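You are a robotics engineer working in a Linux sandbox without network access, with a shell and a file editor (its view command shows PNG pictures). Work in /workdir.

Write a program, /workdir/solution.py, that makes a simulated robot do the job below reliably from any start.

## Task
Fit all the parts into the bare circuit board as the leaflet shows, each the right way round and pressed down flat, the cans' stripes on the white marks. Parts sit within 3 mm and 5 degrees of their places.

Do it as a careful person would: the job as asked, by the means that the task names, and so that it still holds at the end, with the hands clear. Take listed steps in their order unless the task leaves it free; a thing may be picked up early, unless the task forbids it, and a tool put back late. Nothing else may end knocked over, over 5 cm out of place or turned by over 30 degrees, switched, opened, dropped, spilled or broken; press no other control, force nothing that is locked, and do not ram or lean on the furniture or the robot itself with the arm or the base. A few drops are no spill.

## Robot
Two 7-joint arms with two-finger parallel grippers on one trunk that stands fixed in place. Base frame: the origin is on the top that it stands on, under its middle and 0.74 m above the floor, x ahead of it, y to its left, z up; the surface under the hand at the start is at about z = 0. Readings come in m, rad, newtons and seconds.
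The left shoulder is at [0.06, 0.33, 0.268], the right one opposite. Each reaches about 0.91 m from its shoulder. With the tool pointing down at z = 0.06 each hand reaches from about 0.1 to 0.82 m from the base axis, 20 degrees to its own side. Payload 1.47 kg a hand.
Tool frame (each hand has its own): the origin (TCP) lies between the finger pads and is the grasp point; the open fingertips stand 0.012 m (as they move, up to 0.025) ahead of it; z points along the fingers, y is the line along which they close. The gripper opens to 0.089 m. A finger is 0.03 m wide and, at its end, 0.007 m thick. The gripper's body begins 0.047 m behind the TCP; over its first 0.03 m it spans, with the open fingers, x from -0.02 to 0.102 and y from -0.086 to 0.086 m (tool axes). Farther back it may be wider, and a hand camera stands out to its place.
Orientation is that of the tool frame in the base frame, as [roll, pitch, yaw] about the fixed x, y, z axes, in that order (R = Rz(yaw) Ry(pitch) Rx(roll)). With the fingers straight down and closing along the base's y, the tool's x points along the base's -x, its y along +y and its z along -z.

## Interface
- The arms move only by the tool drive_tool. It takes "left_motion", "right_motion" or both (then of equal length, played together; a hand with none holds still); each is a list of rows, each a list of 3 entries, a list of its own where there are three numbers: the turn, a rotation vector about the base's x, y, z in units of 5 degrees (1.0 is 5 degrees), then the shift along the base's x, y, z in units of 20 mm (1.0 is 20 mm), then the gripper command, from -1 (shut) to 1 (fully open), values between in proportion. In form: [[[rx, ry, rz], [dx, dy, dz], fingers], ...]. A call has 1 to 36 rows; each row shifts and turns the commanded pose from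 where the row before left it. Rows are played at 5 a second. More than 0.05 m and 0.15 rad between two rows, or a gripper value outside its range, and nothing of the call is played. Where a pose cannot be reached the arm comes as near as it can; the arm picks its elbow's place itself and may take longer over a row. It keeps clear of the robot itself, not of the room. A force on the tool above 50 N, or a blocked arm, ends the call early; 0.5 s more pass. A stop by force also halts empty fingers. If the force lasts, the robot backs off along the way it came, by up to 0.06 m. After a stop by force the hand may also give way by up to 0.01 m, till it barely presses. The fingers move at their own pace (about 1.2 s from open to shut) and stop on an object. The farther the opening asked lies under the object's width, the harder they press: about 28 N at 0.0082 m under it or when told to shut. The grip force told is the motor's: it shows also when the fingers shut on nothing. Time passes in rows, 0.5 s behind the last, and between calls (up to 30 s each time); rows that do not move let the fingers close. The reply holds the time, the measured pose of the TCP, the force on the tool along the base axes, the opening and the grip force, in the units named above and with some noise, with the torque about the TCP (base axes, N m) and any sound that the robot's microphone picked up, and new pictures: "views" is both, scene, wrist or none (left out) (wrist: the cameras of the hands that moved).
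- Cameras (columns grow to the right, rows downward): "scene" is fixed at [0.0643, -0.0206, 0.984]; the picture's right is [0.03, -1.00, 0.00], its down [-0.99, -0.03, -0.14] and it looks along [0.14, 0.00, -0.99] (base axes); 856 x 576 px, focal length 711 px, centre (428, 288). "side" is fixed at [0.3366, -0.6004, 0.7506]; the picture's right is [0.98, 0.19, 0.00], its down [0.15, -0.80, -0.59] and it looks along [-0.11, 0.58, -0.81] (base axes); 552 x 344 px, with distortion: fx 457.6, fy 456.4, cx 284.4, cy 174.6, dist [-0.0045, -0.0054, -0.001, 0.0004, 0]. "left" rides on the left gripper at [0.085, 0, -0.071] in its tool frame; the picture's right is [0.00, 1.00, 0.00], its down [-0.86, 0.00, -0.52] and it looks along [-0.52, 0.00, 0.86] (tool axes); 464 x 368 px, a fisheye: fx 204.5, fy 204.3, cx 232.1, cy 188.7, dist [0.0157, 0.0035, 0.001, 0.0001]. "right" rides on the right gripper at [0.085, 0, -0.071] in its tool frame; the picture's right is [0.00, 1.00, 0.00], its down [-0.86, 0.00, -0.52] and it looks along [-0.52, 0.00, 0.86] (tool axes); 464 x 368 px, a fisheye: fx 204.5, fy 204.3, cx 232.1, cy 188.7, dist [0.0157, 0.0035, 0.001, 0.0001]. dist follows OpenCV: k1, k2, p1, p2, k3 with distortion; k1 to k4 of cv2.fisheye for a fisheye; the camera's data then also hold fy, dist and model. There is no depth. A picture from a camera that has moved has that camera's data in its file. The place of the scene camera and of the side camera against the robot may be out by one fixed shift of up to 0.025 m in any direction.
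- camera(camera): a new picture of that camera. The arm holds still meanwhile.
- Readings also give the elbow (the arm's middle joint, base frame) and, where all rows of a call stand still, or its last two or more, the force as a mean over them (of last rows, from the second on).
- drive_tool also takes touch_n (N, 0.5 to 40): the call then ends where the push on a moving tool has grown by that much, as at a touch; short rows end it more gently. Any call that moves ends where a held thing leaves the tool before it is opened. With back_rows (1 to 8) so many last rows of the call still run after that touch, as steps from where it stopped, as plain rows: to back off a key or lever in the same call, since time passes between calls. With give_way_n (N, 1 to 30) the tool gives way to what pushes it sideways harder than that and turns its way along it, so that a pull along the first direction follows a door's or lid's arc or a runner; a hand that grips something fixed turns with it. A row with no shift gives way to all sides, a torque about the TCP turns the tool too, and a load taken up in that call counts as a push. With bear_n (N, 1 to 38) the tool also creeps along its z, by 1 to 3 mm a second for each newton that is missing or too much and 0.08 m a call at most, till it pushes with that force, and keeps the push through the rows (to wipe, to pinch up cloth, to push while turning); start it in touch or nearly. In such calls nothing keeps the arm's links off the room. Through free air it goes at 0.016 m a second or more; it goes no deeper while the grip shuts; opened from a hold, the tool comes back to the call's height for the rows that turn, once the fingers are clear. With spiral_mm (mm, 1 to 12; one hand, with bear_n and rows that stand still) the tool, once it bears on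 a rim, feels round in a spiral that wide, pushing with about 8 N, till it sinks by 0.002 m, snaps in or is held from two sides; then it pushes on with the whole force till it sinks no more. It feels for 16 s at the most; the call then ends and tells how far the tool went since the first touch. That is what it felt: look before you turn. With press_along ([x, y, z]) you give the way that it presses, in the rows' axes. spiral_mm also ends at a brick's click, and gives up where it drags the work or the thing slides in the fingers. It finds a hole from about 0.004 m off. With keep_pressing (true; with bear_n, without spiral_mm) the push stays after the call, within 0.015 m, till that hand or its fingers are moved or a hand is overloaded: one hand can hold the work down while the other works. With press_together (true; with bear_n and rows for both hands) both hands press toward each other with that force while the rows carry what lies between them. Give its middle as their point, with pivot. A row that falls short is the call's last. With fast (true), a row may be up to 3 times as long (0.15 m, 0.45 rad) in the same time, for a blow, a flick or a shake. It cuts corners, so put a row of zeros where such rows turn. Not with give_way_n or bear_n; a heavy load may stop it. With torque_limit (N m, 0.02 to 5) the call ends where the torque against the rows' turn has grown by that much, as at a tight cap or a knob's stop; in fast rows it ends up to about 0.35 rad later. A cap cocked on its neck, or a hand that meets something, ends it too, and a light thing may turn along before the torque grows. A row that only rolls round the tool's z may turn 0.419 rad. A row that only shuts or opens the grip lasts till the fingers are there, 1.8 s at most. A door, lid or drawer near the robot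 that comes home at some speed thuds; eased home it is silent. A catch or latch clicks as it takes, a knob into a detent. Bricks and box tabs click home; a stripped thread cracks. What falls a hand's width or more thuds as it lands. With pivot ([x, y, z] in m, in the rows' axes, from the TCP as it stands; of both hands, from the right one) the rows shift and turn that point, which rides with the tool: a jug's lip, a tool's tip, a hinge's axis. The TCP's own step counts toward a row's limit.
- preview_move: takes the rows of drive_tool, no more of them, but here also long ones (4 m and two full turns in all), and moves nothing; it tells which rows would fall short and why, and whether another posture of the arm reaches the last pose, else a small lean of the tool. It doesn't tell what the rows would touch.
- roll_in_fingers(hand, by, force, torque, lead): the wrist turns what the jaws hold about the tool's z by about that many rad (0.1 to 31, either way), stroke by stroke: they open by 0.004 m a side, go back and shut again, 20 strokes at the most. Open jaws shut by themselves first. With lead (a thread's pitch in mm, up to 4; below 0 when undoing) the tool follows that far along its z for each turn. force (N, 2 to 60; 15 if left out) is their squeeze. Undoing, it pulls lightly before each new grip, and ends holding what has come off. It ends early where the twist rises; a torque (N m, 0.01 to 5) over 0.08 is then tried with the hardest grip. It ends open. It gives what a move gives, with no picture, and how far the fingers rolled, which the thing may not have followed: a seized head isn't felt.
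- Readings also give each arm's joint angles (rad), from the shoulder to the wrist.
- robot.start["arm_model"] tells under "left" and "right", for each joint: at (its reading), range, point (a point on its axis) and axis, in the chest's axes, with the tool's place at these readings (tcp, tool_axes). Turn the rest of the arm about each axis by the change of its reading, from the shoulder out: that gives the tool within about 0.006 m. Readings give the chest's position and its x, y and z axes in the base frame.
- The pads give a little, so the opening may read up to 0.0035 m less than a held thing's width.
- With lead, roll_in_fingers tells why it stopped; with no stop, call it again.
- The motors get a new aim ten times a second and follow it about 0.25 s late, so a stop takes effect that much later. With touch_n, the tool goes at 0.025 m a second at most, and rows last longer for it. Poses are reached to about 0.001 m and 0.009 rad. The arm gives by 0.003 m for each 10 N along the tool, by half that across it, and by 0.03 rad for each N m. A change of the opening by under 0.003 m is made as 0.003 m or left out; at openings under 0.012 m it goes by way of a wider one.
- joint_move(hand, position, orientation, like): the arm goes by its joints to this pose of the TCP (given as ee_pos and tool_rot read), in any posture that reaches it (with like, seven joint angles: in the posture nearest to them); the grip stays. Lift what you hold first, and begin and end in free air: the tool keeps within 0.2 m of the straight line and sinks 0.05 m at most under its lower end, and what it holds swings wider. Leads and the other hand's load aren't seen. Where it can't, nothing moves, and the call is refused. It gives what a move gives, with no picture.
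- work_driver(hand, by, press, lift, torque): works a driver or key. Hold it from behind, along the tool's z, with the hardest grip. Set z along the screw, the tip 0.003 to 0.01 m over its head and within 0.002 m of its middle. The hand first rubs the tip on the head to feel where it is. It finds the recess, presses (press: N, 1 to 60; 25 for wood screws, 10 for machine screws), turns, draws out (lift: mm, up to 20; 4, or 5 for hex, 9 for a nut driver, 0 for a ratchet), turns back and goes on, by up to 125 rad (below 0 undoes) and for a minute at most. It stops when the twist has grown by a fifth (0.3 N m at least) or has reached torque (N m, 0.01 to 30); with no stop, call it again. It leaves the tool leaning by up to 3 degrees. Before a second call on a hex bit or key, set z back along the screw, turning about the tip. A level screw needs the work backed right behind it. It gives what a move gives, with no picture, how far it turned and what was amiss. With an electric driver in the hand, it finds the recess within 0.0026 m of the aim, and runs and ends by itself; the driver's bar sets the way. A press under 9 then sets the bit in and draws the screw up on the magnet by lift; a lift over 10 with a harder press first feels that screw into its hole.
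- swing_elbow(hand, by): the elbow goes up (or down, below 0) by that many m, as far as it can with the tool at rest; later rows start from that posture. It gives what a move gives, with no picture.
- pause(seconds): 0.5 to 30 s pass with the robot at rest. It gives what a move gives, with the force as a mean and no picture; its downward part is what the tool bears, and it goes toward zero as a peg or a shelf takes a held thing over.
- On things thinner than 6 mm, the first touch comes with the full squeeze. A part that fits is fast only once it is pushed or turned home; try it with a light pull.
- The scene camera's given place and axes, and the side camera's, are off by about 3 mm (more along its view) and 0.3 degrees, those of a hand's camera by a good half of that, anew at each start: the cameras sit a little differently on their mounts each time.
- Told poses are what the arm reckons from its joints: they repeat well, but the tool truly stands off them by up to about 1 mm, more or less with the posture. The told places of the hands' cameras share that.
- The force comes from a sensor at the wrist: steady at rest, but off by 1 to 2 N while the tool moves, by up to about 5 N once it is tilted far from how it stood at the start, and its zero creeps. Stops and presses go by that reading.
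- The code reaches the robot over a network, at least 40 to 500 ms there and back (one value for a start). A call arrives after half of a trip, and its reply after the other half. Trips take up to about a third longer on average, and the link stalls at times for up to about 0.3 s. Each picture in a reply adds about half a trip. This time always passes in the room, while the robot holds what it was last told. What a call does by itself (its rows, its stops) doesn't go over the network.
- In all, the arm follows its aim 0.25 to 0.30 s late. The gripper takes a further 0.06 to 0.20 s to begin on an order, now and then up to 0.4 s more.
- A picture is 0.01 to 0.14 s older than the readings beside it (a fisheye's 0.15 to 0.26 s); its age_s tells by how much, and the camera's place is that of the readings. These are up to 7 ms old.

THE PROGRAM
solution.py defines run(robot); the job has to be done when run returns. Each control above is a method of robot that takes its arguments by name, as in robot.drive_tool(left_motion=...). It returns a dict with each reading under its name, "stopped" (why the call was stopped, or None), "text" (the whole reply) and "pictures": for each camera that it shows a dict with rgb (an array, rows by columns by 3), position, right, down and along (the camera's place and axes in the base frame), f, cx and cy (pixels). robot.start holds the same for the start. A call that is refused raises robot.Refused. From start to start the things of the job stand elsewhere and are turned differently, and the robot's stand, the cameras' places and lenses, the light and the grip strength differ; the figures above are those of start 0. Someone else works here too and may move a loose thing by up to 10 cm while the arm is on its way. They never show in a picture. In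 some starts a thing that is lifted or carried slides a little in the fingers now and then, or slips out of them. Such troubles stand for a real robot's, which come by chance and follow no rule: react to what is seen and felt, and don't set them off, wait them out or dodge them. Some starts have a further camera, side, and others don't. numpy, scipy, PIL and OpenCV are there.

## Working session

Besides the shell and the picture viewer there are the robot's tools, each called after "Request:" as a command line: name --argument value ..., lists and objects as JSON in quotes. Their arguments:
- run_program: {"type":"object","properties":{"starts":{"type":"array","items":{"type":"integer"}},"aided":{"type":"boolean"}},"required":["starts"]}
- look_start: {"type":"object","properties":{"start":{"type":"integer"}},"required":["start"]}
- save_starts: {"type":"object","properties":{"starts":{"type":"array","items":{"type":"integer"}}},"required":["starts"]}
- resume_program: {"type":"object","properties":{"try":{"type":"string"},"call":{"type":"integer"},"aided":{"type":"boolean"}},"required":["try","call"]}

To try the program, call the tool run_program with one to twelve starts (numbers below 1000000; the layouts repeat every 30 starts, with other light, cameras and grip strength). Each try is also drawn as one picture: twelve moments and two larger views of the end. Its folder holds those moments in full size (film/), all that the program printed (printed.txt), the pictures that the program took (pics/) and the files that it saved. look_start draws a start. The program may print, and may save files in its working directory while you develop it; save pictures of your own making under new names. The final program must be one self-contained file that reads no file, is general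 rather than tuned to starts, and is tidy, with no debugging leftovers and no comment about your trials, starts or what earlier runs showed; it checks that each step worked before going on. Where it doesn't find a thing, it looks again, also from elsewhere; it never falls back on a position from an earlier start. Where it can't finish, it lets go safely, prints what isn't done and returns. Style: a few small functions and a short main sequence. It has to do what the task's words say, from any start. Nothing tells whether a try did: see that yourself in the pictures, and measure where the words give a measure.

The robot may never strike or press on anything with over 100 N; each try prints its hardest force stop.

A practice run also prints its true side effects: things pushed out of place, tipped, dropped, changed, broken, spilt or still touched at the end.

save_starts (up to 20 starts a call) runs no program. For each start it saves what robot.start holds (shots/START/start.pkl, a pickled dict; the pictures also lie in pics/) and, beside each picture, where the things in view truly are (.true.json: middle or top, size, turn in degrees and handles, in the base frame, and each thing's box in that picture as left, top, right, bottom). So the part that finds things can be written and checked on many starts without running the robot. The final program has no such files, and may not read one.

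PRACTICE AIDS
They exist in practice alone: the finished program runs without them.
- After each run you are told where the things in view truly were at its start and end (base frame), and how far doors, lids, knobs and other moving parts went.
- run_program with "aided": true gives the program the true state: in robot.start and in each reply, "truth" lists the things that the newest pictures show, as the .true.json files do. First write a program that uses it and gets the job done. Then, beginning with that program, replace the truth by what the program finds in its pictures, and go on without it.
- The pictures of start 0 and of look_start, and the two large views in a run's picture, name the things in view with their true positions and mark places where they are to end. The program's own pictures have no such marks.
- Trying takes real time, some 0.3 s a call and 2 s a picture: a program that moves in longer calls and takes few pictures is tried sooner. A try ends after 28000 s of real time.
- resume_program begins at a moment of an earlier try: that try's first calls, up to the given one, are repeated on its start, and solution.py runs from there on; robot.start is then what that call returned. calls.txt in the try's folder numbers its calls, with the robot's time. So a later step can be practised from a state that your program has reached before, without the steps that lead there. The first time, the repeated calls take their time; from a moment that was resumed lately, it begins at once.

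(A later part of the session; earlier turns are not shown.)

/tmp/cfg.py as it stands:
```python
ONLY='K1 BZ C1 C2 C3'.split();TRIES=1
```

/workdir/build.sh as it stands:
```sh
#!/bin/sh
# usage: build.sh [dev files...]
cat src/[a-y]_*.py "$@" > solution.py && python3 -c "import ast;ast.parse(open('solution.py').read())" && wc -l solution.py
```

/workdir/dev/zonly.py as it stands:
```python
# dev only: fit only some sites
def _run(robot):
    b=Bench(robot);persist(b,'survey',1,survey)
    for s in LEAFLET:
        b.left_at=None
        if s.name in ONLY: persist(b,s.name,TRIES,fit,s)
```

Request:
run_program --starts '[55,56,57,58,59,60,61,62,63,64,65,66]' --aided false

```text
start 55: the program ran to its end; ended at 1130 s after 619 calls; force stops 0; side effects: none; picture: runs/047_start55/film.png
truly, at the start (base frame, m): round buzzer middle [0.198, 0.163, 0.016], turned -90.0 degrees; blue relay middle [0.198, -0.223, 0.019], turned -90.0 degrees; green terminal connector middle [0.198, 0.287, 0.02], turned -90.0 degrees; small transformer middle [0.198, 0.225, 0.02], turned -90.0 degrees; red film capacitor middle [0.198, -0.285, 0.021], turned -90.0 degrees; red film capacitor middle [0.198, -0.347, 0.021], turned -90.0 degrees; orange blade fuse middle [0.26, 0.287, 0.017], turned -90.0 degrees; orange blade fuse middle [0.26, 0.225, 0.017], turned -90.0 degrees; black can capacitor middle [0.322, 0.287, 0.024], turned -90.0 degrees; black can capacitor middle [0.322, 0.225, 0.024], turned -90.0 degrees; black can capacitor middle [0.26, 0.163, 0.024], turned -90.0 degrees; green control card middle [0.259, -0.223, 0.025], turned -90.0 degrees; heat sink middle [0.323, -0.232, 0.03], turned -90.0 degrees; heat sink middle [0.323,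 -0.338, 0.03], turned -90.0 degrees; copper ring inductor middle [0.26, -0.291, 0.03], turned -90.0 degrees; brown can capacitor middle [0.26, -0.347, 0.031], turned -90.0 degrees
truly, at the end (base frame, m): round buzzer middle [0.217, -0.004, 0.022], turned -90.0 degrees; blue relay middle [0.207, -0.112, 0.025], turned -90.0 degrees; green terminal connector middle [0.207, 0.054, 0.026], turned -90.0 degrees; small transformer middle [0.207, 0.022, 0.026], turned -90.0 degrees; red film capacitor middle [0.226, -0.076, 0.027], turned -90.0 degrees; red film capacitor middle [0.203, -0.076, 0.027], turned -90.0 degrees; orange blade fuse middle [0.253, 0.054, 0.031], turned -90.0 degrees; orange blade fuse middle [0.279, 0.054, 0.032], turned -90.0 degrees; black can capacitor middle [0.237, 0.022, 0.03], turned -90.0 degrees; black can capacitor middle [0.261, 0.022, 0.031], turned -90.0 degrees; black can capacitor middle [0.285, 0.022, 0.03], turned -90.0 degrees; green control card middle [0.202, -0.034, 0.031], turned -90.0 degrees; heat sink middle [0.289, -0.094, 0.036], turned -90.0 degrees; heat sink middle [0.289, -0.026, 0.036], turned -90.0 degrees; copper ring inductor middle [0.249, -0.114, 0.036], turned -90.0 degrees; brown can capacitor middle [0.255, -0.076, 0.037], turned -90.0 degrees
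All parts are fitted.

start 56: the program ran to its end; ended at 936 s after 649 calls; force stops 0; side effects: none; picture: runs/047_start56/film.png
truly, at the start (base frame, m): round buzzer middle [0.198, 0.163, 0.016], turned -90.0 degrees; blue relay middle [0.198, -0.223, 0.019], turned -90.0 degrees; green terminal connector middle [0.198, 0.287, 0.02], turned -90.0 degrees; small transformer middle [0.198, 0.225, 0.02], turned -90.0 degrees; red film capacitor middle [0.198, -0.285, 0.021], turned -90.0 degrees; red film capacitor middle [0.198, -0.347, 0.021], turned -90.0 degrees; orange blade fuse middle [0.26, 0.287, 0.017], turned -90.0 degrees; orange blade fuse middle [0.26, 0.225, 0.017], turned -90.0 degrees; black can capacitor middle [0.322, 0.287, 0.024], turned -90.0 degrees; black can capacitor middle [0.322, 0.225, 0.024], turned -90.0 degrees; black can capacitor middle [0.26, 0.163, 0.024], turned -90.0 degrees; green control card middle [0.259, -0.223, 0.025], turned -90.0 degrees; heat sink middle [0.323, -0.232, 0.03], turned -90.0 degrees; heat sink middle [0.323, -0.338, 0.03], turned -90.0 degrees; copper ring inductor middle [0.26, -0.291, 0.03], turned -90.0 degrees; brown can capacitor middle [0.26, -0.347, 0.031], turned -90.0 degrees
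truly, at the end (base frame, m): round buzzer middle [0.217, -0.004, 0.022], turned -90.0 degrees; blue relay middle [0.207, -0.112, 0.025], turned -90.0 degrees; green terminal connector middle [0.207, 0.054, 0.027], turned -90.0 degrees; small transformer middle [0.207, 0.022, 0.026], turned -90.0 degrees; red film capacitor middle [0.226, -0.076, 0.027], turned -90.0 degrees; red film capacitor middle [0.203, -0.076, 0.027], turned -90.0 degrees; orange blade fuse middle [0.253, 0.054, 0.031], turned -90.0 degrees; orange blade fuse middle [0.279, 0.054, 0.031], turned -90.0 degrees; black can capacitor middle [0.237, 0.022, 0.031], turned -90.0 degrees; black can capacitor middle [0.261, 0.022, 0.03], turned -90.0 degrees; black can capacitor middle [0.285, 0.022, 0.03], turned -90.0 degrees; green control card middle [0.202, -0.034, 0.032], turned -90.0 degrees; heat sink middle [0.289, -0.094, 0.036], turned -90.0 degrees; heat sink middle [0.289, -0.026, 0.036], turned -90.0 degrees; copper ring inductor middle [0.249, -0.114, 0.036], turned -90.0 degrees; brown can capacitor middle [0.255, -0.076, 0.037], turned -90.0 degrees
heat sink Q1: the part is not turned as it seemed from afar
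All parts are fitted.

start 57: the program ran to its end; ended at 1018 s after 650 calls; force stops 1, the hardest at 50 N; side effects: none; picture: runs/047_start57/film.png
truly, at the start (base frame, m): round buzzer middle [0.198, 0.163, 0.016], turned -90.0 degrees; blue relay middle [0.198, -0.223, 0.019], turned -90.0 degrees; green terminal connector middle [0.198, 0.287, 0.02], turned -90.0 degrees; small transformer middle [0.198, 0.225, 0.02], turned -90.0 degrees; red film capacitor middle [0.198, -0.285, 0.021], turned -90.0 degrees; red film capacitor middle [0.198, -0.347, 0.021], turned -90.0 degrees; orange blade fuse middle [0.26, 0.287, 0.017], turned -90.0 degrees; orange blade fuse middle [0.26, 0.225, 0.017], turned -90.0 degrees; black can capacitor middle [0.322, 0.287, 0.024], turned -90.0 degrees; black can capacitor middle [0.322, 0.225, 0.024], turned -90.0 degrees; black can capacitor middle [0.26, 0.163, 0.024], turned -90.0 degrees; green control card middle [0.259, -0.223, 0.025], turned -90.0 degrees; heat sink middle [0.323, -0.232, 0.03], turned -90.0 degrees; heat sink middle [0.323, -0.338, 0.03], turned -90.0 degrees; copper ring inductor middle [0.26, -0.291, 0.03], turned -90.0 degrees; brown can capacitor middle [0.26, -0.347, 0.031], turned -90.0 degrees
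truly, at the end (base frame, m): round buzzer middle [0.217, -0.004, 0.022], turned -90.0 degrees; blue relay middle [0.207, -0.112, 0.025], turned -90.0 degrees; green terminal connector middle [0.207, 0.054, 0.026], turned -90.0 degrees; small transformer middle [0.207, 0.022, 0.027], turned -90.0 degrees; red film capacitor middle [0.226, -0.076, 0.027], turned -90.0 degrees; red film capacitor middle [0.203, -0.076, 0.027], turned -90.0 degrees; orange blade fuse middle [0.253, 0.054, 0.031], turned -90.0 degrees; orange blade fuse middle [0.279, 0.054, 0.031], turned -90.0 degrees; black can capacitor middle [0.237, 0.022, 0.03], turned -90.0 degrees; black can capacitor middle [0.261, 0.022, 0.031], turned -90.0 degrees; black can capacitor middle [0.285, 0.022, 0.031], turned -90.0 degrees; green control card middle [0.202, -0.034, 0.031], turned -90.0 degrees; heat sink middle [0.289, -0.094, 0.036], turned -90.0 degrees; heat sink middle [0.289, -0.026, 0.036], turned -90.0 degrees; copper ring inductor middle [0.249, -0.114, 0.036], turned -90.0 degrees; brown can capacitor middle [0.255, -0.076, 0.037], turned -90.0 degrees
All parts are fitted.

start 58: the program ran to its end; ended at 1454 s after 767 calls; force stops 0; side effects: none; picture: runs/047_start58/film.png
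truly, at the start (base frame, m): round buzzer middle [0.198, 0.163, 0.016], turned -90.0 degrees; blue relay middle [0.198, -0.223, 0.019], turned -90.0 degrees; green terminal connector middle [0.198, 0.287, 0.02], turned -90.0 degrees; small transformer middle [0.198, 0.225, 0.02], turned -90.0 degrees; red film capacitor middle [0.198, -0.285, 0.021], turned -90.0 degrees; red film capacitor middle [0.198, -0.347, 0.021], turned -90.0 degrees; orange blade fuse middle [0.26, 0.287, 0.017], turned -90.0 degrees; orange blade fuse middle [0.26, 0.225, 0.017], turned -90.0 degrees; black can capacitor middle [0.322, 0.287, 0.024], turned -90.0 degrees; black can capacitor middle [0.322, 0.225, 0.024], turned -90.0 degrees; black can capacitor middle [0.26, 0.163, 0.024], turned -90.0 degrees; green control card middle [0.259, -0.223, 0.025], turned -90.0 degrees; heat sink middle [0.323, -0.232, 0.03], turned -90.0 degrees; heat sink middle [0.323, -0.338, 0.03], turned -90.0 degrees; copper ring inductor middle [0.26, -0.291, 0.03], turned -90.0 degrees; brown can capacitor middle [0.26, -0.347, 0.031], turned -90.0 degrees
truly, at the end (base frame, m): round buzzer middle [0.217, -0.004, 0.023], turned -90.0 degrees; blue relay middle [0.207, -0.112, 0.025], turned -90.0 degrees; green terminal connector middle [0.207, 0.054, 0.026], turned -90.0 degrees; small transformer middle [0.207, 0.022, 0.026], turned -90.0 degrees; red film capacitor middle [0.226, -0.076, 0.027], turned -90.0 degrees; red film capacitor middle [0.203, -0.076, 0.027], turned -90.0 degrees; orange blade fuse middle [0.253, 0.054, 0.031], turned -90.0 degrees; orange blade fuse middle [0.279, 0.054, 0.031], turned -90.0 degrees; black can capacitor middle [0.261, 0.022, 0.031], turned -90.0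 degrees; black can capacitor middle [0.237, 0.022, 0.03], turned -90.0 degrees; black can capacitor middle [0.285, 0.022, 0.03], turned -90.0 degrees; green control card middle [0.202, -0.034, 0.031], turned -90.0 degrees; heat sink middle [0.289, -0.094, 0.036], turned -90.0 degrees; heat sink middle [0.289, -0.026, 0.036], turned -90.0 degrees; copper ring inductor middle [0.249, -0.114, 0.036], turned -90.0 degrees; brown can capacitor middle [0.255, -0.076, 0.038], turned -90.0 degrees
brown can C4: the part was not heard to go home
brown can C4: the part has to be laid in the open first
All parts are fitted.

start 59: the program ran to its end; ended at 3551 s after 4646 calls; force stops 1, the hardest at 50 N; side effects: tht buzzer is still touched; picture: runs/047_start59/film.png
truly, at the start (base frame, m): round buzzer middle [0.198, 0.163, 0.016], turned -90.0 degrees; blue relay middle [0.198, -0.223, 0.019], turned -90.0 degrees; green terminal connector middle [0.198, 0.287, 0.02], turned -90.0 degrees; small transformer middle [0.198, 0.225, 0.02], turned -90.0 degrees; red film capacitor middle [0.198, -0.285, 0.021], turned -90.0 degrees; red film capacitor middle [0.198, -0.347, 0.021], turned -90.0 degrees; orange blade fuse middle [0.26, 0.287, 0.017], turned -90.0 degrees; orange blade fuse middle [0.26, 0.225, 0.017], turned -90.0 degrees; black can capacitor middle [0.322, 0.287, 0.024], turned -90.0 degrees; black can capacitor middle [0.322, 0.225, 0.024], turned -90.0 degrees; black can capacitor middle [0.26, 0.163, 0.024], turned -90.0 degrees; green control card middle [0.259, -0.223, 0.025], turned -90.0 degrees; heat sink middle [0.323, -0.232, 0.03], turned -90.0 degrees; heat sink middle [0.323, -0.338, 0.03], turned -90.0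 degrees; copper ring inductor middle [0.26, -0.291, 0.03], turned -90.0 degrees; brown can capacitor middle [0.26, -0.347, 0.031], turned -90.0 degrees
truly, at the end (base frame, m): round buzzer middle [0.207, -0.095, 0.225], turned 69.0 degrees; blue relay middle [0.207, -0.112, 0.025], turned -90.0 degrees; green terminal connector middle [0.198, 0.287, 0.02], turned -90.0 degrees; small transformer middle [0.198, 0.225, 0.02], turned -90.0 degrees; red film capacitor middle [0.198, -0.285, 0.021], turned -90.0 degrees; red film capacitor middle [0.198, -0.347, 0.021], turned -90.0 degrees; orange blade fuse middle [0.26, 0.287, 0.017], turned -90.0 degrees; orange blade fuse middle [0.26, 0.225, 0.017], turned -90.0 degrees; black can capacitor middle [0.322, 0.287, 0.024], turned -90.0 degrees; black can capacitor middle [0.322, 0.225, 0.024], turned -90.0 degrees; black can capacitor middle [0.26, 0.163, 0.024], turned -90.0 degrees; green control card middle [0.259, -0.223, 0.025], turned -90.0 degrees; heat sink middle [0.323, -0.232, 0.03], turned -90.0 degrees; heat sink middle [0.323, -0.338, 0.03], turned -90.0 degrees; copper ring inductor middle [0.26, -0.291, 0.03], turned -90.0 degrees; brown can capacitor middle [0.26, -0.347, 0.031], turned -90.0 degrees
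own can C4: the left hand did not get where it was sent
brown can C4: the left hand did not get where it was sent
brown can C4: the left hand did not get where it was sent
brown can C4: the left hand did not get where it was sent
brown can C4: the left hand did not get where it was sent
inductor L1: the left hand did not get where it was sent
inductor L1: the left hand did not get where it was sent
inductor L1: the left hand did not get where it was sent
inductor L1: the left hand did not get where it was sent
inductor L1: the left hand did not get where it was sent
inductor L1: the left hand did not get where it was sent
inductor L1: the left hand did not get where it was sent
inductor L1: the left hand did not get where it was sent
inductor L1: the left hand did not get where it was sent
inductor L1: the left hand did not get where it was sent
inductor L1: the left hand did not get where it was sent
inductor L1: the left hand did not get where it was sent
inductor L1: the left hand did not get where it was sent
inductor L1: the left hand did not get where it was sent
inductor L1: the left hand did not get where it was sent
large transformer T1: the left hand did not get where it was sent
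large transformer T1: the left hand did not get where it was sent
large transformer T1: the left hand did not get where it was sent
large transformer T1: the left hand did not get where it was sent
large transformer T1: the left hand did not get where it was sent
large transformer T1: the left hand did not get where it was sent
large transformer T1: the left hand did not get where it was sent
large transformer T1: the left hand did not get where it was sent
large transformer T1: the left hand did not get where it was sent
large transformer T1: the left hand did not get where it was sent
large transformer T1: the left hand did not get where it was sent
large transformer T1: the left hand did not get where it was sent
large transformer T1: the left hand did not get where it was sent
large transformer T1: the left hand did not get where it was sent
large transformer T1: the left hand did not get where it was sent
clearing away: the left hand did not get where it was sent
clearing away: the left hand did not get where it was sent
Not fitted: buzzer BZ, terminal J1, small transformer T2, film capacitor C5, film capacitor C6, fuse F1, fuse F2, black can C1, black can C2, black can C3, control card U1, heat sink Q1, heat sink Q2, brown can C4, inductor L1, large transformer T1

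start 60: the program ran to its end; ended at 933 s after 656 calls; force stops 0; side effects: none; picture: runs/047_start60/film.png
truly, at the start (base frame, m): round buzzer middle [0.198, 0.163, 0.016], turned -90.0 degrees; blue relay middle [0.198, -0.223, 0.019], turned -90.0 degrees; green terminal connector middle [0.198, 0.287, 0.02], turned -90.0 degrees; small transformer middle [0.198, 0.225, 0.02], turned -90.0 degrees; red film capacitor middle [0.198, -0.285, 0.021], turned -90.0 degrees; red film capacitor middle [0.198, -0.347, 0.021], turned -90.0 degrees; orange blade fuse middle [0.26, 0.287, 0.017], turned -90.0 degrees; orange blade fuse middle [0.26, 0.225, 0.017], turned -90.0 degrees; black can capacitor middle [0.322, 0.287, 0.024], turned -90.0 degrees; black can capacitor middle [0.322, 0.225, 0.024], turned -90.0 degrees; black can capacitor middle [0.26, 0.163, 0.024], turned -90.0 degrees; green control card middle [0.259, -0.223, 0.025], turned -90.0 degrees; heat sink middle [0.323, -0.232, 0.03], turned -90.0 degrees; heat sink middle [0.323, -0.338, 0.03], turned -90.0 degrees; copper ring inductor middle [0.26, -0.291, 0.03], turned -90.0 degrees; brown can capacitor middle [0.26, -0.347, 0.031], turned -90.0 degrees
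truly, at the end (base frame, m): round buzzer middle [0.217, -0.004, 0.022], turned -90.0 degrees; blue relay middle [0.207, -0.112, 0.025], turned -90.0 degrees; green terminal connector middle [0.207, 0.054, 0.026], turned -90.0 degrees; small transformer middle [0.207, 0.022, 0.026], turned -90.0 degrees; red film capacitor middle [0.226, -0.076, 0.027], turned -90.0 degrees; red film capacitor middle [0.203, -0.076, 0.027], turned -90.0 degrees; orange blade fuse middle [0.253, 0.054, 0.031], turned -90.0 degrees; orange blade fuse middle [0.279, 0.054, 0.031], turned -90.0 degrees; black can capacitor middle [0.237, 0.022, 0.031], turned -90.0 degrees; black can capacitor middle [0.261, 0.022, 0.03], turned -90.0 degrees; black can capacitor middle [0.285, 0.022, 0.031], turned -90.0 degrees; green control card middle [0.202, -0.034, 0.031], turned -90.0 degrees; heat sink middle [0.289, -0.094, 0.036], turned -90.0 degrees; heat sink middle [0.289, -0.026, 0.036], turned -90.0 degrees; copper ring inductor middle [0.249, -0.114, 0.036], turned -90.0 degrees; brown can capacitor middle [0.255, -0.076, 0.037], turned -90.0 degrees
All parts are fitted.

start 61: the program ran to its end; ended at 896 s after 624 calls; force stops 0; side effects: none; picture: runs/047_start61/film.png
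truly, at the start (base frame, m): round buzzer middle [0.198, 0.163, 0.016], turned -90.0 degrees; blue relay middle [0.198, -0.223, 0.019], turned -90.0 degrees; green terminal connector middle [0.198, 0.287, 0.02], turned -90.0 degrees; small transformer middle [0.198, 0.225, 0.02], turned -90.0 degrees; red film capacitor middle [0.198, -0.285, 0.021], turned -90.0 degrees; red film capacitor middle [0.198, -0.347, 0.021], turned -90.0 degrees; orange blade fuse middle [0.26, 0.287, 0.017], turned -90.0 degrees; orange blade fuse middle [0.26, 0.225, 0.017], turned -90.0 degrees; black can capacitor middle [0.322, 0.287, 0.024], turned -90.0 degrees; black can capacitor middle [0.322, 0.225, 0.024], turned -90.0 degrees; black can capacitor middle [0.26, 0.163, 0.024], turned -90.0 degrees; green control card middle [0.259, -0.223, 0.025], turned -90.0 degrees; heat sink middle [0.323, -0.232, 0.03], turned -90.0 degrees; heat sink middle [0.323, -0.338, 0.03], turned -90.0 degrees; copper ring inductor middle [0.26, -0.291, 0.03], turned -90.0 degrees; brown can capacitor middle [0.26, -0.347, 0.031], turned -90.0 degrees
truly, at the end (base frame, m): round buzzer middle [0.217, -0.004, 0.022], turned -90.0 degrees; blue relay middle [0.207, -0.112, 0.025], turned -90.0 degrees; green terminal connector middle [0.207, 0.054, 0.026], turned -90.0 degrees; small transformer middle [0.207, 0.022, 0.027], turned -90.0 degrees; red film capacitor middle [0.226, -0.076, 0.027], turned -90.0 degrees; red film capacitor middle [0.203, -0.076, 0.027], turned -90.0 degrees; orange blade fuse middle [0.253, 0.054, 0.031], turned -90.0 degrees; orange blade fuse middle [0.279, 0.054, 0.031], turned -90.0 degrees; black can capacitor middle [0.237, 0.022, 0.03], turned -90.0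 degrees; black can capacitor middle [0.262, 0.022, 0.031], turned -90.0 degrees; black can capacitor middle [0.285, 0.022, 0.03], turned -90.0 degrees; green control card middle [0.202, -0.034, 0.031], turned -90.0 degrees; heat sink middle [0.289, -0.094, 0.036], turned -90.0 degrees; heat sink middle [0.289, -0.026, 0.036], turned -90.0 degrees; copper ring inductor middle [0.249, -0.114, 0.036], turned -90.0 degrees; brown can capacitor middle [0.255, -0.076, 0.037], turned -90.0 degrees
All parts are fitted.

start 62: the program ran to its end; ended at 938 s after 682 calls; force stops 0; side effects: none; picture: runs/047_start62/film.png
truly, at the start (base frame, m): round buzzer middle [0.198, 0.163, 0.016], turned -90.0 degrees; blue relay middle [0.198, -0.223, 0.019], turned -90.0 degrees; green terminal connector middle [0.198, 0.287, 0.02], turned -90.0 degrees; small transformer middle [0.198, 0.225, 0.02], turned -90.0 degrees; red film capacitor middle [0.198, -0.285, 0.021], turned -90.0 degrees; red film capacitor middle [0.198, -0.347, 0.021], turned -90.0 degrees; orange blade fuse middle [0.26, 0.287, 0.017], turned -90.0 degrees; orange blade fuse middle [0.26, 0.225, 0.017], turned -90.0 degrees; black can capacitor middle [0.322, 0.287, 0.024], turned -90.0 degrees; black can capacitor middle [0.322, 0.225, 0.024], turned -90.0 degrees; black can capacitor middle [0.26, 0.163, 0.024], turned -90.0 degrees; green control card middle [0.259, -0.223, 0.025], turned -90.0 degrees; heat sink middle [0.323, -0.232, 0.03], turned -90.0 degrees; heat sink middle [0.323, -0.338, 0.03], turned -90.0 degrees; copper ring inductor middle [0.26, -0.291, 0.03], turned -90.0 degrees; brown can capacitor middle [0.26, -0.347, 0.031], turned -90.0 degrees
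truly, at the end (base frame, m): round buzzer middle [0.217, -0.004, 0.022], turned -90.0 degrees; blue relay middle [0.207, -0.112, 0.025], turned -90.0 degrees; green terminal connector middle [0.207, 0.054, 0.026], turned -90.0 degrees; small transformer middle [0.207, 0.022, 0.027], turned -90.0 degrees; red film capacitor middle [0.226, -0.076, 0.027], turned -90.0 degrees; red film capacitor middle [0.203, -0.076, 0.027], turned -90.0 degrees; orange blade fuse middle [0.253, 0.054, 0.031], turned -90.0 degrees; orange blade fuse middle [0.279, 0.054, 0.031], turned -90.0 degrees; black can capacitor middle [0.237, 0.022, 0.031], turned -90.0 degrees; black can capacitor middle [0.261, 0.022, 0.03], turned -90.0 degrees; black can capacitor middle [0.285, 0.022, 0.03], turned -90.0 degrees; green control card middle [0.202, -0.034, 0.031], turned -90.0 degrees; heat sink middle [0.289, -0.026, 0.036], turned -90.0 degrees; heat sink middle [0.289, -0.094, 0.036], turned -90.0 degrees; copper ring inductor middle [0.249, -0.114, 0.036], turned -90.0 degrees; brown can capacitor middle [0.255, -0.076, 0.037], turned -90.0 degrees
All parts are fitted.

start 63: the program ran to its end; ended at 1246 s after 771 calls; force stops 1, the hardest at 50 N; side effects: none; picture: runs/047_start63/film.png
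truly, at the start (base frame, m): round buzzer middle [0.198, 0.163, 0.016], turned -90.0 degrees; blue relay middle [0.198, -0.223, 0.019], turned -90.0 degrees; green terminal connector middle [0.198, 0.287, 0.02], turned -90.0 degrees; small transformer middle [0.198, 0.225, 0.02], turned -90.0 degrees; red film capacitor middle [0.198, -0.285, 0.021], turned -90.0 degrees; red film capacitor middle [0.198, -0.347, 0.021], turned -90.0 degrees; orange blade fuse middle [0.26, 0.287, 0.017], turned -90.0 degrees; orange blade fuse middle [0.26, 0.225, 0.017], turned -90.0 degrees; black can capacitor middle [0.322, 0.287, 0.024], turned -90.0 degrees; black can capacitor middle [0.322, 0.225, 0.024], turned -90.0 degrees; black can capacitor middle [0.26, 0.163, 0.024], turned -90.0 degrees; green control card middle [0.259, -0.223, 0.025], turned -90.0 degrees; heat sink middle [0.323, -0.232, 0.03], turned -90.0 degrees; heat sink middle [0.323, -0.338, 0.03], turned -90.0 degrees; copper ring inductor middle [0.26, -0.291, 0.03], turned -90.0 degrees; brown can capacitor middle [0.26, -0.347, 0.031], turned -90.0 degrees
truly, at the end (base frame, m): round buzzer middle [0.217, -0.004, 0.023], turned -90.0 degrees; blue relay middle [0.207, -0.112, 0.025], turned -90.0 degrees; green terminal connector middle [0.207, 0.054, 0.026], turned -90.0 degrees; small transformer middle [0.207, 0.022, 0.027], turned -90.0 degrees; red film capacitor middle [0.226, -0.076, 0.027], turned -90.0 degrees; red film capacitor middle [0.203, -0.076, 0.027], turned -90.0 degrees; orange blade fuse middle [0.253, 0.054, 0.031], turned -90.0 degrees; orange blade fuse middle [0.279, 0.054, 0.031], turned -90.0 degrees; black can capacitor middle [0.237, 0.022, 0.03], turned -90.0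 degrees; black can capacitor middle [0.261, 0.022, 0.03], turned -90.0 degrees; black can capacitor middle [0.285, 0.022, 0.03], turned -90.0 degrees; green control card middle [0.202, -0.034, 0.031], turned -90.0 degrees; heat sink middle [0.289, -0.094, 0.036], turned -90.0 degrees; heat sink middle [0.289, -0.026, 0.036], turned -90.0 degrees; copper ring inductor middle [0.249, -0.114, 0.036], turned -90.0 degrees; brown can capacitor middle [0.255, -0.076, 0.037], turned -90.0 degrees
All parts are fitted.

start 64: the program ran to its end; ended at 1188 s after 716 calls; force stops 0; side effects: none; picture: runs/047_start64/film.png
truly, at the start (base frame, m): round buzzer middle [0.198, 0.163, 0.016], turned -90.0 degrees; blue relay middle [0.198, -0.223, 0.019], turned -90.0 degrees; green terminal connector middle [0.198, 0.287, 0.02], turned -90.0 degrees; small transformer middle [0.198, 0.225, 0.02], turned -90.0 degrees; red film capacitor middle [0.198, -0.285, 0.021], turned -90.0 degrees; red film capacitor middle [0.198, -0.347, 0.021], turned -90.0 degrees; orange blade fuse middle [0.26, 0.287, 0.017], turned -90.0 degrees; orange blade fuse middle [0.26, 0.225, 0.017], turned -90.0 degrees; black can capacitor middle [0.322, 0.287, 0.024], turned -90.0 degrees; black can capacitor middle [0.322, 0.225, 0.024], turned -90.0 degrees; black can capacitor middle [0.26, 0.163, 0.024], turned -90.0 degrees; green control card middle [0.259, -0.223, 0.025], turned -90.0 degrees; heat sink middle [0.323, -0.232, 0.03], turned -90.0 degrees; heat sink middle [0.323, -0.338, 0.03], turned -90.0 degrees; copper ring inductor middle [0.26, -0.291, 0.03], turned -90.0 degrees; brown can capacitor middle [0.26, -0.347, 0.031], turned -90.0 degrees
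truly, at the end (base frame, m): round buzzer middle [0.217, -0.004, 0.022], turned -90.0 degrees; blue relay middle [0.207, -0.112, 0.025], turned -90.0 degrees; green terminal connector middle [0.207, 0.054, 0.026], turned -90.0 degrees; small transformer middle [0.207, 0.022, 0.026], turned -90.0 degrees; red film capacitor middle [0.203, -0.076, 0.027], turned -90.0 degrees; red film capacitor middle [0.226, -0.076, 0.027], turned -90.0 degrees; orange blade fuse middle [0.253, 0.054, 0.031], turned -90.0 degrees; orange blade fuse middle [0.279, 0.054, 0.031], turned -90.0 degrees; black can capacitor middle [0.237, 0.022, 0.03], turned -90.0 degrees; black can capacitor middle [0.261, 0.022, 0.03], turned -90.0 degrees; black can capacitor middle [0.285, 0.022, 0.03], turned -90.0 degrees; green control card middle [0.202, -0.034, 0.031], turned -90.0 degrees; heat sink middle [0.289, -0.094, 0.036], turned -90.0 degrees; heat sink middle [0.289, -0.026, 0.036], turned -90.0 degrees; copper ring inductor middle [0.249, -0.114, 0.036], turned -90.0 degrees; brown can capacitor middle [0.255, -0.076, 0.037], turned -90.0 degrees
brown can C4: the part slipped out of the fingers
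All parts are fitted.

start 65: the program ran to its end; ended at 957 s after 618 calls; force stops 0; side effects: none; picture: runs/047_start65/film.png
truly, at the start (base frame, m): round buzzer middle [0.198, 0.163, 0.016], turned -90.0 degrees; blue relay middle [0.198, -0.223, 0.019], turned -90.0 degrees; green terminal connector middle [0.198, 0.287, 0.02], turned -90.0 degrees; small transformer middle [0.198, 0.225, 0.02], turned -90.0 degrees; red film capacitor middle [0.198, -0.285, 0.021], turned -90.0 degrees; red film capacitor middle [0.198, -0.347, 0.021], turned -90.0 degrees; orange blade fuse middle [0.26, 0.287, 0.017], turned -90.0 degrees; orange blade fuse middle [0.26, 0.225, 0.017], turned -90.0 degrees; black can capacitor middle [0.322, 0.287, 0.024], turned -90.0 degrees; black can capacitor middle [0.322, 0.225, 0.024], turned -90.0 degrees; black can capacitor middle [0.26, 0.163, 0.024], turned -90.0 degrees; green control card middle [0.259, -0.223, 0.025], turned -90.0 degrees; heat sink middle [0.323, -0.232, 0.03], turned -90.0 degrees; heat sink middle [0.323, -0.338, 0.03], turned -90.0 degrees; copper ring inductor middle [0.26, -0.291, 0.03], turned -90.0 degrees; brown can capacitor middle [0.26, -0.347, 0.031], turned -90.0 degrees
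truly, at the end (base frame, m): round buzzer middle [0.217, -0.004, 0.022], turned -90.0 degrees; blue relay middle [0.207, -0.112, 0.026], turned -90.0 degrees; green terminal connector middle [0.207, 0.054, 0.026], turned -90.0 degrees; small transformer middle [0.207, 0.022, 0.026], turned -90.0 degrees; red film capacitor middle [0.226, -0.076, 0.027], turned -90.0 degrees; red film capacitor middle [0.203, -0.076, 0.027], turned -90.0 degrees; orange blade fuse middle [0.253, 0.054, 0.031], turned -90.0 degrees; orange blade fuse middle [0.279, 0.054, 0.031], turned -90.0 degrees; black can capacitor middle [0.237, 0.022, 0.03], turned -90.0 degrees; black can capacitor middle [0.261, 0.022, 0.031], turned -90.0 degrees; black can capacitor middle [0.286, 0.022, 0.031], turned -90.0 degrees; green control card middle [0.202, -0.034, 0.031], turned -90.0 degrees; heat sink middle [0.289, -0.094, 0.036], turned -90.0 degrees; heat sink middle [0.289, -0.026, 0.036], turned -90.0 degrees; copper ring inductor middle [0.249, -0.114, 0.036], turned -90.0 degrees; brown can capacitor middle [0.255, -0.076, 0.037], turned -90.0 degrees
All parts are fitted.

start 66: the program ran to its end; ended at 1522 s after 820 calls; force stops 0; side effects: none; picture: runs/047_start66/film.png
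truly, at the start (base frame, m): round buzzer middle [0.198, 0.163, 0.016], turned -90.0 degrees; blue relay middle [0.198, -0.223, 0.019], turned -90.0 degrees; green terminal connector middle [0.198, 0.287, 0.02], turned -90.0 degrees; small transformer middle [0.198, 0.225, 0.02], turned -90.0 degrees; red film capacitor middle [0.198, -0.285, 0.021], turned -90.0 degrees; red film capacitor middle [0.198, -0.347, 0.021], turned -90.0 degrees; orange blade fuse middle [0.26, 0.287, 0.017], turned -90.0 degrees; orange blade fuse middle [0.26, 0.225, 0.017], turned -90.0 degrees; black can capacitor middle [0.322, 0.287, 0.024], turned -90.0 degrees; black can capacitor middle [0.322, 0.225, 0.024], turned -90.0 degrees; black can capacitor middle [0.26, 0.163, 0.024], turned -90.0 degrees; green control card middle [0.259, -0.223, 0.025], turned -90.0 degrees; heat sink middle [0.323, -0.232, 0.03], turned -90.0 degrees; heat sink middle [0.323, -0.338, 0.03], turned -90.0 degrees; copper ring inductor middle [0.26, -0.291, 0.03], turned -90.0 degrees; brown can capacitor middle [0.26, -0.347, 0.031], turned -90.0 degrees
truly, at the end (base frame, m): round buzzer middle [0.217, -0.004, 0.022], turned -90.0 degrees; blue relay middle [0.207, -0.112, 0.025], turned -90.0 degrees; green terminal connector middle [0.207, 0.054, 0.026], turned -90.0 degrees; small transformer middle [0.207, 0.022, 0.027], turned -90.0 degrees; red film capacitor middle [0.203, -0.076, 0.027], turned -90.0 degrees; red film capacitor middle [0.226, -0.076, 0.027], turned -90.0 degrees; orange blade fuse middle [0.253, 0.054, 0.031], turned -90.0 degrees; orange blade fuse middle [0.279, 0.054, 0.031], turned -90.0 degrees; black can capacitor middle [0.237, 0.022, 0.03], turned -90.0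 degrees; black can capacitor middle [0.261, 0.022, 0.03], turned -90.0 degrees; black can capacitor middle [0.285, 0.022, 0.03], turned -90.0 degrees; green control card middle [0.202, -0.034, 0.032], turned -90.0 degrees; heat sink middle [0.289, -0.094, 0.036], turned -90.0 degrees; heat sink middle [0.289, -0.026, 0.036], turned -90.0 degrees; copper ring inductor middle [0.249, -0.114, 0.036], turned -90.0 degrees; brown can capacitor middle [0.255, -0.076, 0.037], turned -90.0 degrees
buzzer BZ: the part slipped out of the fingers
buzzer BZ: the part has to be laid in the open first
buzzer BZ: the part has to be laid in the open first
buzzer BZ: the part has to be laid in the open first
All parts are fitted.
```

```bash
cd /workdir && cp solution.py dev/solution_047.py && cp -r src dev/src_047; uniq -c runs/047_start59/printed.txt | head -20; awk 'NR>=78 && NR<=420 {printf "%s%s", ($4=="drive_tool"?".":" "$1":"substr($4,1,4)), ""}' runs/047_start59/calls.txt; echo; ls runs/047_start59/pics/*.png | sed 's/.*\///' | sort -n | tail -22 | tr '\n' ' '; ls runs/047_start59/film
```

```text
      3 buzzer BZ: the part was not heard to go home
      1 buzzer BZ: no pins were felt under the part
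      1 buzzer BZ: the part has to be laid in the open first
     10 buzzer BZ: the left hand did not get where it was sent
     15 terminal J1: the left hand did not get where it was sent
     15 small transformer T2: the left hand did not get where it was sent
     15 film capacitor C5: the left hand did not get where it was sent
     15 film capacitor C6: the left hand did not get where it was sent
     15 fuse F1: the left hand did not get where it was sent
     15 fuse F2: the left hand did not get where it was sent
     15 black can C1: the left hand did not get where it was sent
     15 black can C2: the left hand did not get where it was sent
     15 black can C3: the left hand did not get where it was sent
     15 control card U1: the left hand did not get where it was sent
     15 heat sink Q1: the left hand did not get where it was sent
     15 heat sink Q2: the left hand did not get where it was sent
     15 brown can C4: the left hand did not get where it was sent
     15 inductor L1: the left hand did not get where it was sent
     15 large transformer T1: the left hand did not get where it was sent
      2 clearing away: the left hand did not get where it was sent
.. 80:came 81:prev 82:prev... 86:came............................. 116:join 117:prev 118:prev.. 121:came........................................................................................ 210:prev.. 213:came 214:prev.. 217:came 218:prev.. 221:came.. 224:prev.. 227:came 228:prev.. 231:came 232:prev.. 235:came 236:prev.. 239:came 240:prev.. 243:came 244:prev.. 247:came 248:prev 249:prev.............................................................................................. 344:join 345:prev.. 348:came 349:prev.. 352:came 353:prev.. 356:came 357:prev... 361:came 362:prev.. 365:came 366:prev..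 369:came 370:prev.. 373:came 374:prev.. 377:came 378:prev.. 381:came... 385:join 386:prev.......... 397:came.. 400:came.. 403:came.. 406:came..............
414_right.png 418_right.png 422_right.png 440_right.png 443_right.png 446_right.png 449_right.png 508_right.png 512_right.png 517_right.png 521_right.png 525_right.png 529_right.png 533_right.png 537_right.png 542_right.png 756_left.png 760_left.png 764_left.png 769_left.png 773_left.png 777_left.png 00_0s.png
01_78s.png
02_148s.png
03_300s.png
04_649s.png
05_887s.png
06_1217s.png
07_1502s.png
08_2058s.png
09_2805s.png
10_3109s.png
11_3551s.png
```

View /workdir/runs/047_start59/film.png

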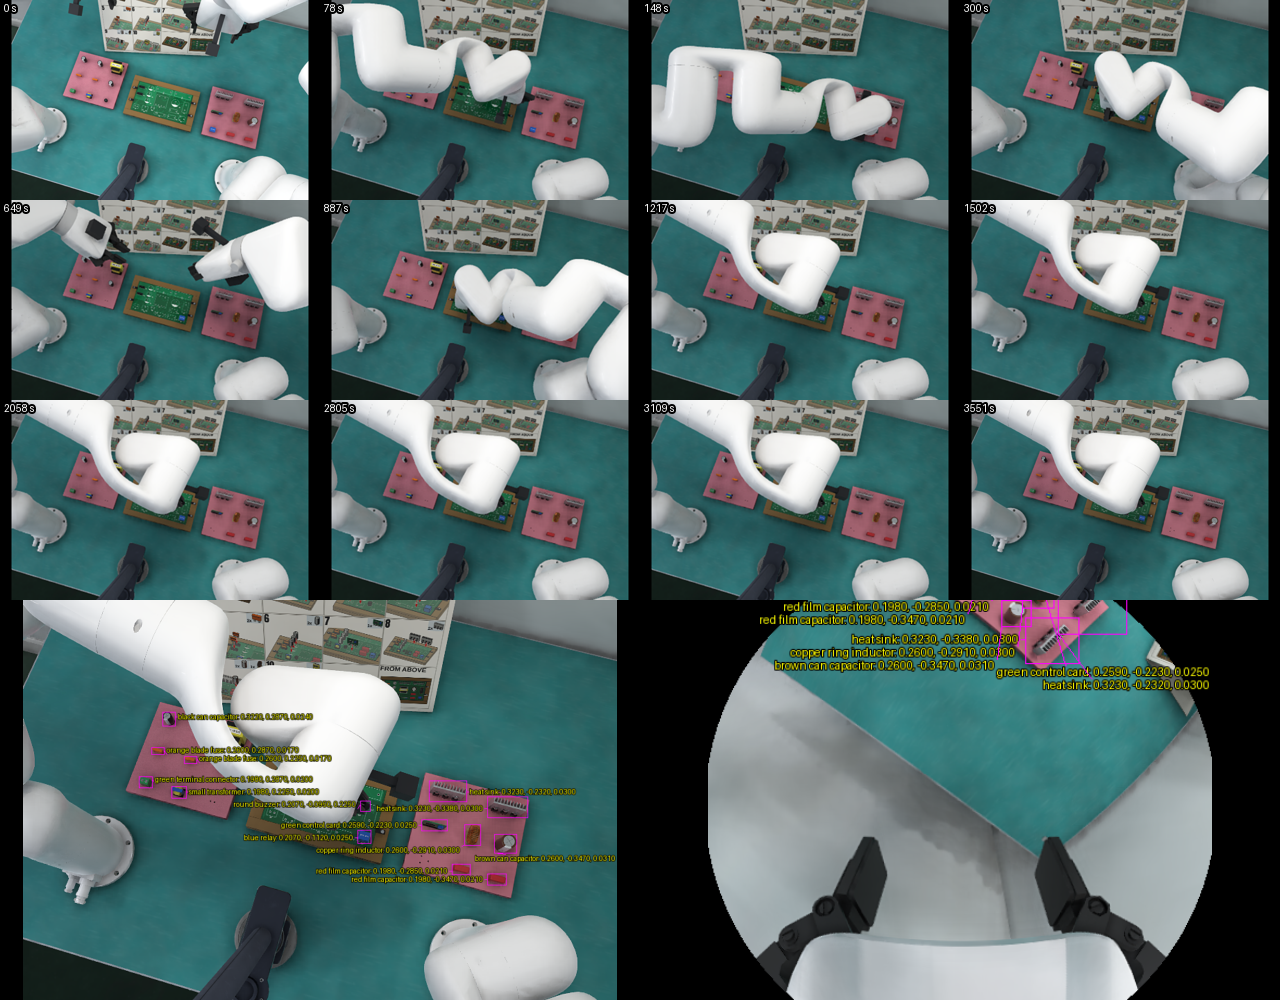

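```bash
cd /workdir && sed -n '775,850p' runs/047_start59/calls.txt | awk '{printf "%s:%s:%s ", $1,$2,substr($4,1,4)}'; echo; grep -c joint_move runs/047_start59/calls.txt; cat dev/zres.py; echo "ONLY='BZ C4'.split();TRIES=1" > /tmp/cfg.py; ./build.sh dev/z0.py /tmp/cfg.py dev/zonly.py
```

```text
775:1157.9:driv 776:1158.8:driv 777:1159.7:driv 778:1160.9:driv 779:1165.9:prev 780:1166.0:prev 781:1166.0:prev 782:1167.1:driv 783:1167.9:driv 784:1168.9:driv 785:1169.8:driv 786:1170.9:driv 787:1176.0:prev 788:1176.0:prev 789:1176.1:prev 790:1177.2:driv 791:1178.0:driv 792:1179.0:driv 793:1179.9:driv 794:1181.0:driv 795:1185.9:prev 796:1186.0:prev 797:1186.1:prev 798:1187.2:driv 799:1188.0:driv 800:1189.0:driv 801:1190.0:driv 802:1191.2:driv 803:1195.9:prev 804:1196.0:prev 805:1196.0:prev 806:1197.1:driv 807:1197.9:driv 808:1198.9:driv 809:1199.8:driv 810:1200.9:driv 811:1206.4:prev 812:1206.5:prev 813:1206.6:prev 814:1207.6:driv 815:1208.5:driv 816:1209.4:driv 817:1210.3:driv 818:1211.5:driv 819:1216.4:prev 820:1216.5:prev 821:1216.6:prev 822:1217.7:driv 823:1218.5:driv 824:1219.5:driv 825:1220.4:driv 826:1221.6:driv 827:1227.1:prev 828:1227.2:prev 829:1227.3:prev 830:1228.3:driv 831:1229.2:driv 832:1230.1:driv 833:1231.0:driv 834:1232.2:driv 835:1238.0:prev 836:1238.1:prev 837:1238.2:prev 838:1239.3:driv 839:1240.1:driv 840:1241.1:driv 841:1242.0:driv 842:1243.1:driv 843:1248.6:prev 844:1248.7:prev 845:1248.8:prev 846:1249.8:driv 847:1250.7:driv 848:1251.6:driv 849:1252.5:driv 850:1253.7:driv 
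6
# dev only: resume from a logged moment (TRY, CALL, NAMES)
def resumed(robot):
    L=[r for r in pickle.load(open('/workdir/runs/%s/log.pkl'%TRY,'rb')) if r['n']<=CALL and r['board'] is not None]
    rec={a:[r for r in L if r['arm']==a][-1] for a in('left','right')};last=L[-1];S={s.name:s for s in LEAFLET}
    robot.start=dict(robot.start,pictures={a:rec[a]['pictures'][a] for a in rec});b=Bench(robot)
    for h in b.hands: h.board,h.mount=rec[h.name]['board'],rec[h.name]['mount']
    b.mats=[(box(None,*(s/MM+GROW),(-14,0)),f) for s,f in last['mats']];b.loose={S[k]:f for k,f in last['loose'].items()};b.seated=[S[k] for k in last['seated']]
    return b,S
def _run(robot):
    b,S=resumed(robot)
    for n in NAMES.split():
        b.loose.pop(S[n],0)
        b.left_at=globals().pop('AT',None);b.left_at=b.left_at and np.array(b.left_at)*MM
        persist(b,n,TRIES,fit,S[n])
1686 solution.py
```

Request:
run_program --starts '[58,59,46]' --aided true

```text
start 58: the program ran to its end; ended at 252 s after 143 calls; force stops 0; side effects: none; picture: runs/048_start58/film.png
truly, at the start (base frame, m): round buzzer middle [0.198, 0.163, 0.016], turned -90.0 degrees; blue relay middle [0.198, -0.223, 0.019], turned -90.0 degrees; green terminal connector middle [0.198, 0.287, 0.02], turned -90.0 degrees; small transformer middle [0.198, 0.225, 0.02], turned -90.0 degrees; red film capacitor middle [0.198, -0.285, 0.021], turned -90.0 degrees; red film capacitor middle [0.198, -0.347, 0.021], turned -90.0 degrees; orange blade fuse middle [0.26, 0.287, 0.017], turned -90.0 degrees; orange blade fuse middle [0.26, 0.225, 0.017], turned -90.0 degrees; black can capacitor middle [0.322, 0.287, 0.024], turned -90.0 degrees; black can capacitor middle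 [0.322, 0.225, 0.024], turned -90.0 degrees; black can capacitor middle [0.26, 0.163, 0.024], turned -90.0 degrees; green control card middle [0.259, -0.223, 0.025], turned -90.0 degrees; heat sink middle [0.323, -0.232, 0.03], turned -90.0 degrees; heat sink middle [0.323, -0.338, 0.03], turned -90.0 degrees; copper ring inductor middle [0.26, -0.291, 0.03], turned -90.0 degrees; brown can capacitor middle [0.26, -0.347, 0.031], turned -90.0 degrees
truly, at the end (base frame, m): round buzzer middle [0.217, -0.004, 0.022], turned -90.0 degrees; blue relay middle [0.198, -0.223, 0.019], turned -90.0 degrees; green terminal connector middle [0.198, 0.287, 0.02], turned -90.0 degrees; small transformer middle [0.198, 0.225, 0.02], turned -90.0 degrees; red film capacitor middle [0.198, -0.285, 0.021], turned -90.0 degrees; red film capacitor middle [0.198, -0.347, 0.021], turned -90.0 degrees; orange blade fuse middle [0.26, 0.287, 0.017], turned -90.0 degrees; orange blade fuse middle [0.26, 0.225, 0.017], turned -90.0 degrees; black can capacitor middle [0.322, 0.287, 0.024], turned -90.0 degrees; black can capacitor middle [0.322, 0.225, 0.024], turned -90.0 degrees; black can capacitor middle [0.26, 0.163, 0.024], turned -90.0 degrees; green control card middle [0.259, -0.223, 0.025], turned -90.0 degrees; heat sink middle [0.323, -0.232, 0.03], turned -90.0 degrees; heat sink middle [0.323, -0.338, 0.03], turned -90.0 degrees; copper ring inductor middle [0.26, -0.291, 0.03], turned -90.0 degrees; brown can capacitor middle [0.255, -0.076, 0.037], turned -90.0 degrees
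tilts 2 {}
 cpu 18

start 59: the program ran to its end; ended at 236 s after 168 calls; force stops 0; side effects: none; picture: runs/048_start59/film.png
truly, at the start (base frame, m): round buzzer middle [0.198, 0.163, 0.016], turned -90.0 degrees; blue relay middle [0.198, -0.223, 0.019], turned -90.0 degrees; green terminal connector middle [0.198, 0.287, 0.02], turned -90.0 degrees; small transformer middle [0.198, 0.225, 0.02], turned -90.0 degrees; red film capacitor middle [0.198, -0.285, 0.021], turned -90.0 degrees; red film capacitor middle [0.198, -0.347, 0.021], turned -90.0 degrees; orange blade fuse middle [0.26, 0.287, 0.017], turned -90.0 degrees; orange blade fuse middle [0.26, 0.225, 0.017], turned -90.0 degrees; black can capacitor middle [0.322, 0.287, 0.024], turned -90.0 degrees; black can capacitor middle [0.322, 0.225, 0.024], turned -90.0 degrees; black can capacitor middle [0.26, 0.163, 0.024], turned -90.0 degrees; green control card middle [0.259, -0.223, 0.025], turned -90.0 degrees; heat sink middle [0.323, -0.232, 0.03], turned -90.0 degrees; heat sink middle [0.323, -0.338, 0.03], turned -90.0 degrees; copper ring inductor middle [0.26, -0.291, 0.03], turned -90.0 degrees; brown can capacitor middle [0.26, -0.347, 0.031], turned -90.0 degrees
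truly, at the end (base frame, m): round buzzer middle [0.217, -0.004, 0.022], turned -90.0 degrees; blue relay middle [0.198, -0.223, 0.019], turned -90.0 degrees; green terminal connector middle [0.198, 0.287, 0.02], turned -90.0 degrees; small transformer middle [0.198, 0.225, 0.02], turned -90.0 degrees; red film capacitor middle [0.198, -0.285, 0.021], turned -90.0 degrees; red film capacitor middle [0.198, -0.347, 0.021], turned -90.0 degrees; orange blade fuse middle [0.26, 0.287, 0.017], turned -90.0 degrees; orange blade fuse middle [0.26, 0.225, 0.017], turned -90.0 degrees; black can capacitor middle [0.322, 0.287, 0.024], turned -90.0 degrees; black can capacitor middle [0.322, 0.225, 0.024], turned -90.0 degrees; black can capacitor middle [0.26, 0.163, 0.024], turned -90.0 degrees; green control card middle [0.259, -0.223, 0.025], turned -90.0 degrees; heat sink middle [0.323, -0.232, 0.03], turned -90.0 degrees; heat sink middle [0.323, -0.338, 0.03], turned -90.0 degrees; copper ring inductor middle [0.26, -0.291, 0.03], turned -90.0 degrees; brown can capacitor middle [0.255, -0.076, 0.037], turned -90.0 degrees
tilts 2 {'BZ': 2}
BZ:3 cpu 18

start 46: the program ran to its end; ended at 222 s after 153 calls; force stops 0; side effects: none; picture: runs/048_start46/film.png
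truly, at the start (base frame, m): round buzzer middle [0.198, 0.163, 0.016], turned -90.0 degrees; blue relay middle [0.198, -0.223, 0.019], turned -90.0 degrees; green terminal connector middle [0.198, 0.287, 0.02], turned -90.0 degrees; small transformer middle [0.198, 0.225, 0.02], turned -90.0 degrees; red film capacitor middle [0.198, -0.285, 0.021], turned -90.0 degrees; red film capacitor middle [0.198, -0.347, 0.021], turned -90.0 degrees; orange blade fuse middle [0.26, 0.287, 0.017], turned -90.0 degrees; orange blade fuse middle [0.26, 0.225, 0.017], turned -90.0 degrees; black can capacitor middle [0.322, 0.287, 0.024], turned -90.0 degrees; black can capacitor middle [0.322, 0.225, 0.024], turned -90.0 degrees; black can capacitor middle [0.26, 0.163, 0.024], turned -90.0 degrees; green control card middle [0.259, -0.223, 0.025], turned -90.0 degrees; heat sink middle [0.323, -0.232, 0.03], turned -90.0 degrees; heat sink middle [0.323, -0.338, 0.03], turned -90.0 degrees; copper ring inductor middle [0.26, -0.291, 0.03], turned -90.0 degrees; brown can capacitor middle [0.26, -0.347, 0.031], turned -90.0 degrees
truly, at the end (base frame, m): round buzzer middle [0.217, -0.004, 0.022], turned -90.0 degrees; blue relay middle [0.198, -0.223, 0.019], turned -90.0 degrees; green terminal connector middle [0.198, 0.287, 0.02], turned -90.0 degrees; small transformer middle [0.198, 0.225, 0.02], turned -90.0 degrees; red film capacitor middle [0.198, -0.285, 0.021], turned -90.0 degrees; red film capacitor middle [0.198, -0.347, 0.021], turned -90.0 degrees; orange blade fuse middle [0.26, 0.287, 0.017], turned -90.0 degrees; orange blade fuse middle [0.26, 0.225, 0.017], turned -90.0 degrees; black can capacitor middle [0.322, 0.287, 0.024], turned -90.0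 degrees; black can capacitor middle [0.322, 0.225, 0.024], turned -90.0 degrees; black can capacitor middle [0.26, 0.163, 0.024], turned -90.0 degrees; green control card middle [0.259, -0.223, 0.025], turned -90.0 degrees; heat sink middle [0.323, -0.232, 0.03], turned -90.0 degrees; heat sink middle [0.323, -0.338, 0.03], turned -90.0 degrees; copper ring inductor middle [0.26, -0.291, 0.03], turned -90.0 degrees; brown can capacitor middle [0.256, -0.076, 0.037], turned -90.0 degrees
tilts 2 {}
C4:2 cpu 19
```

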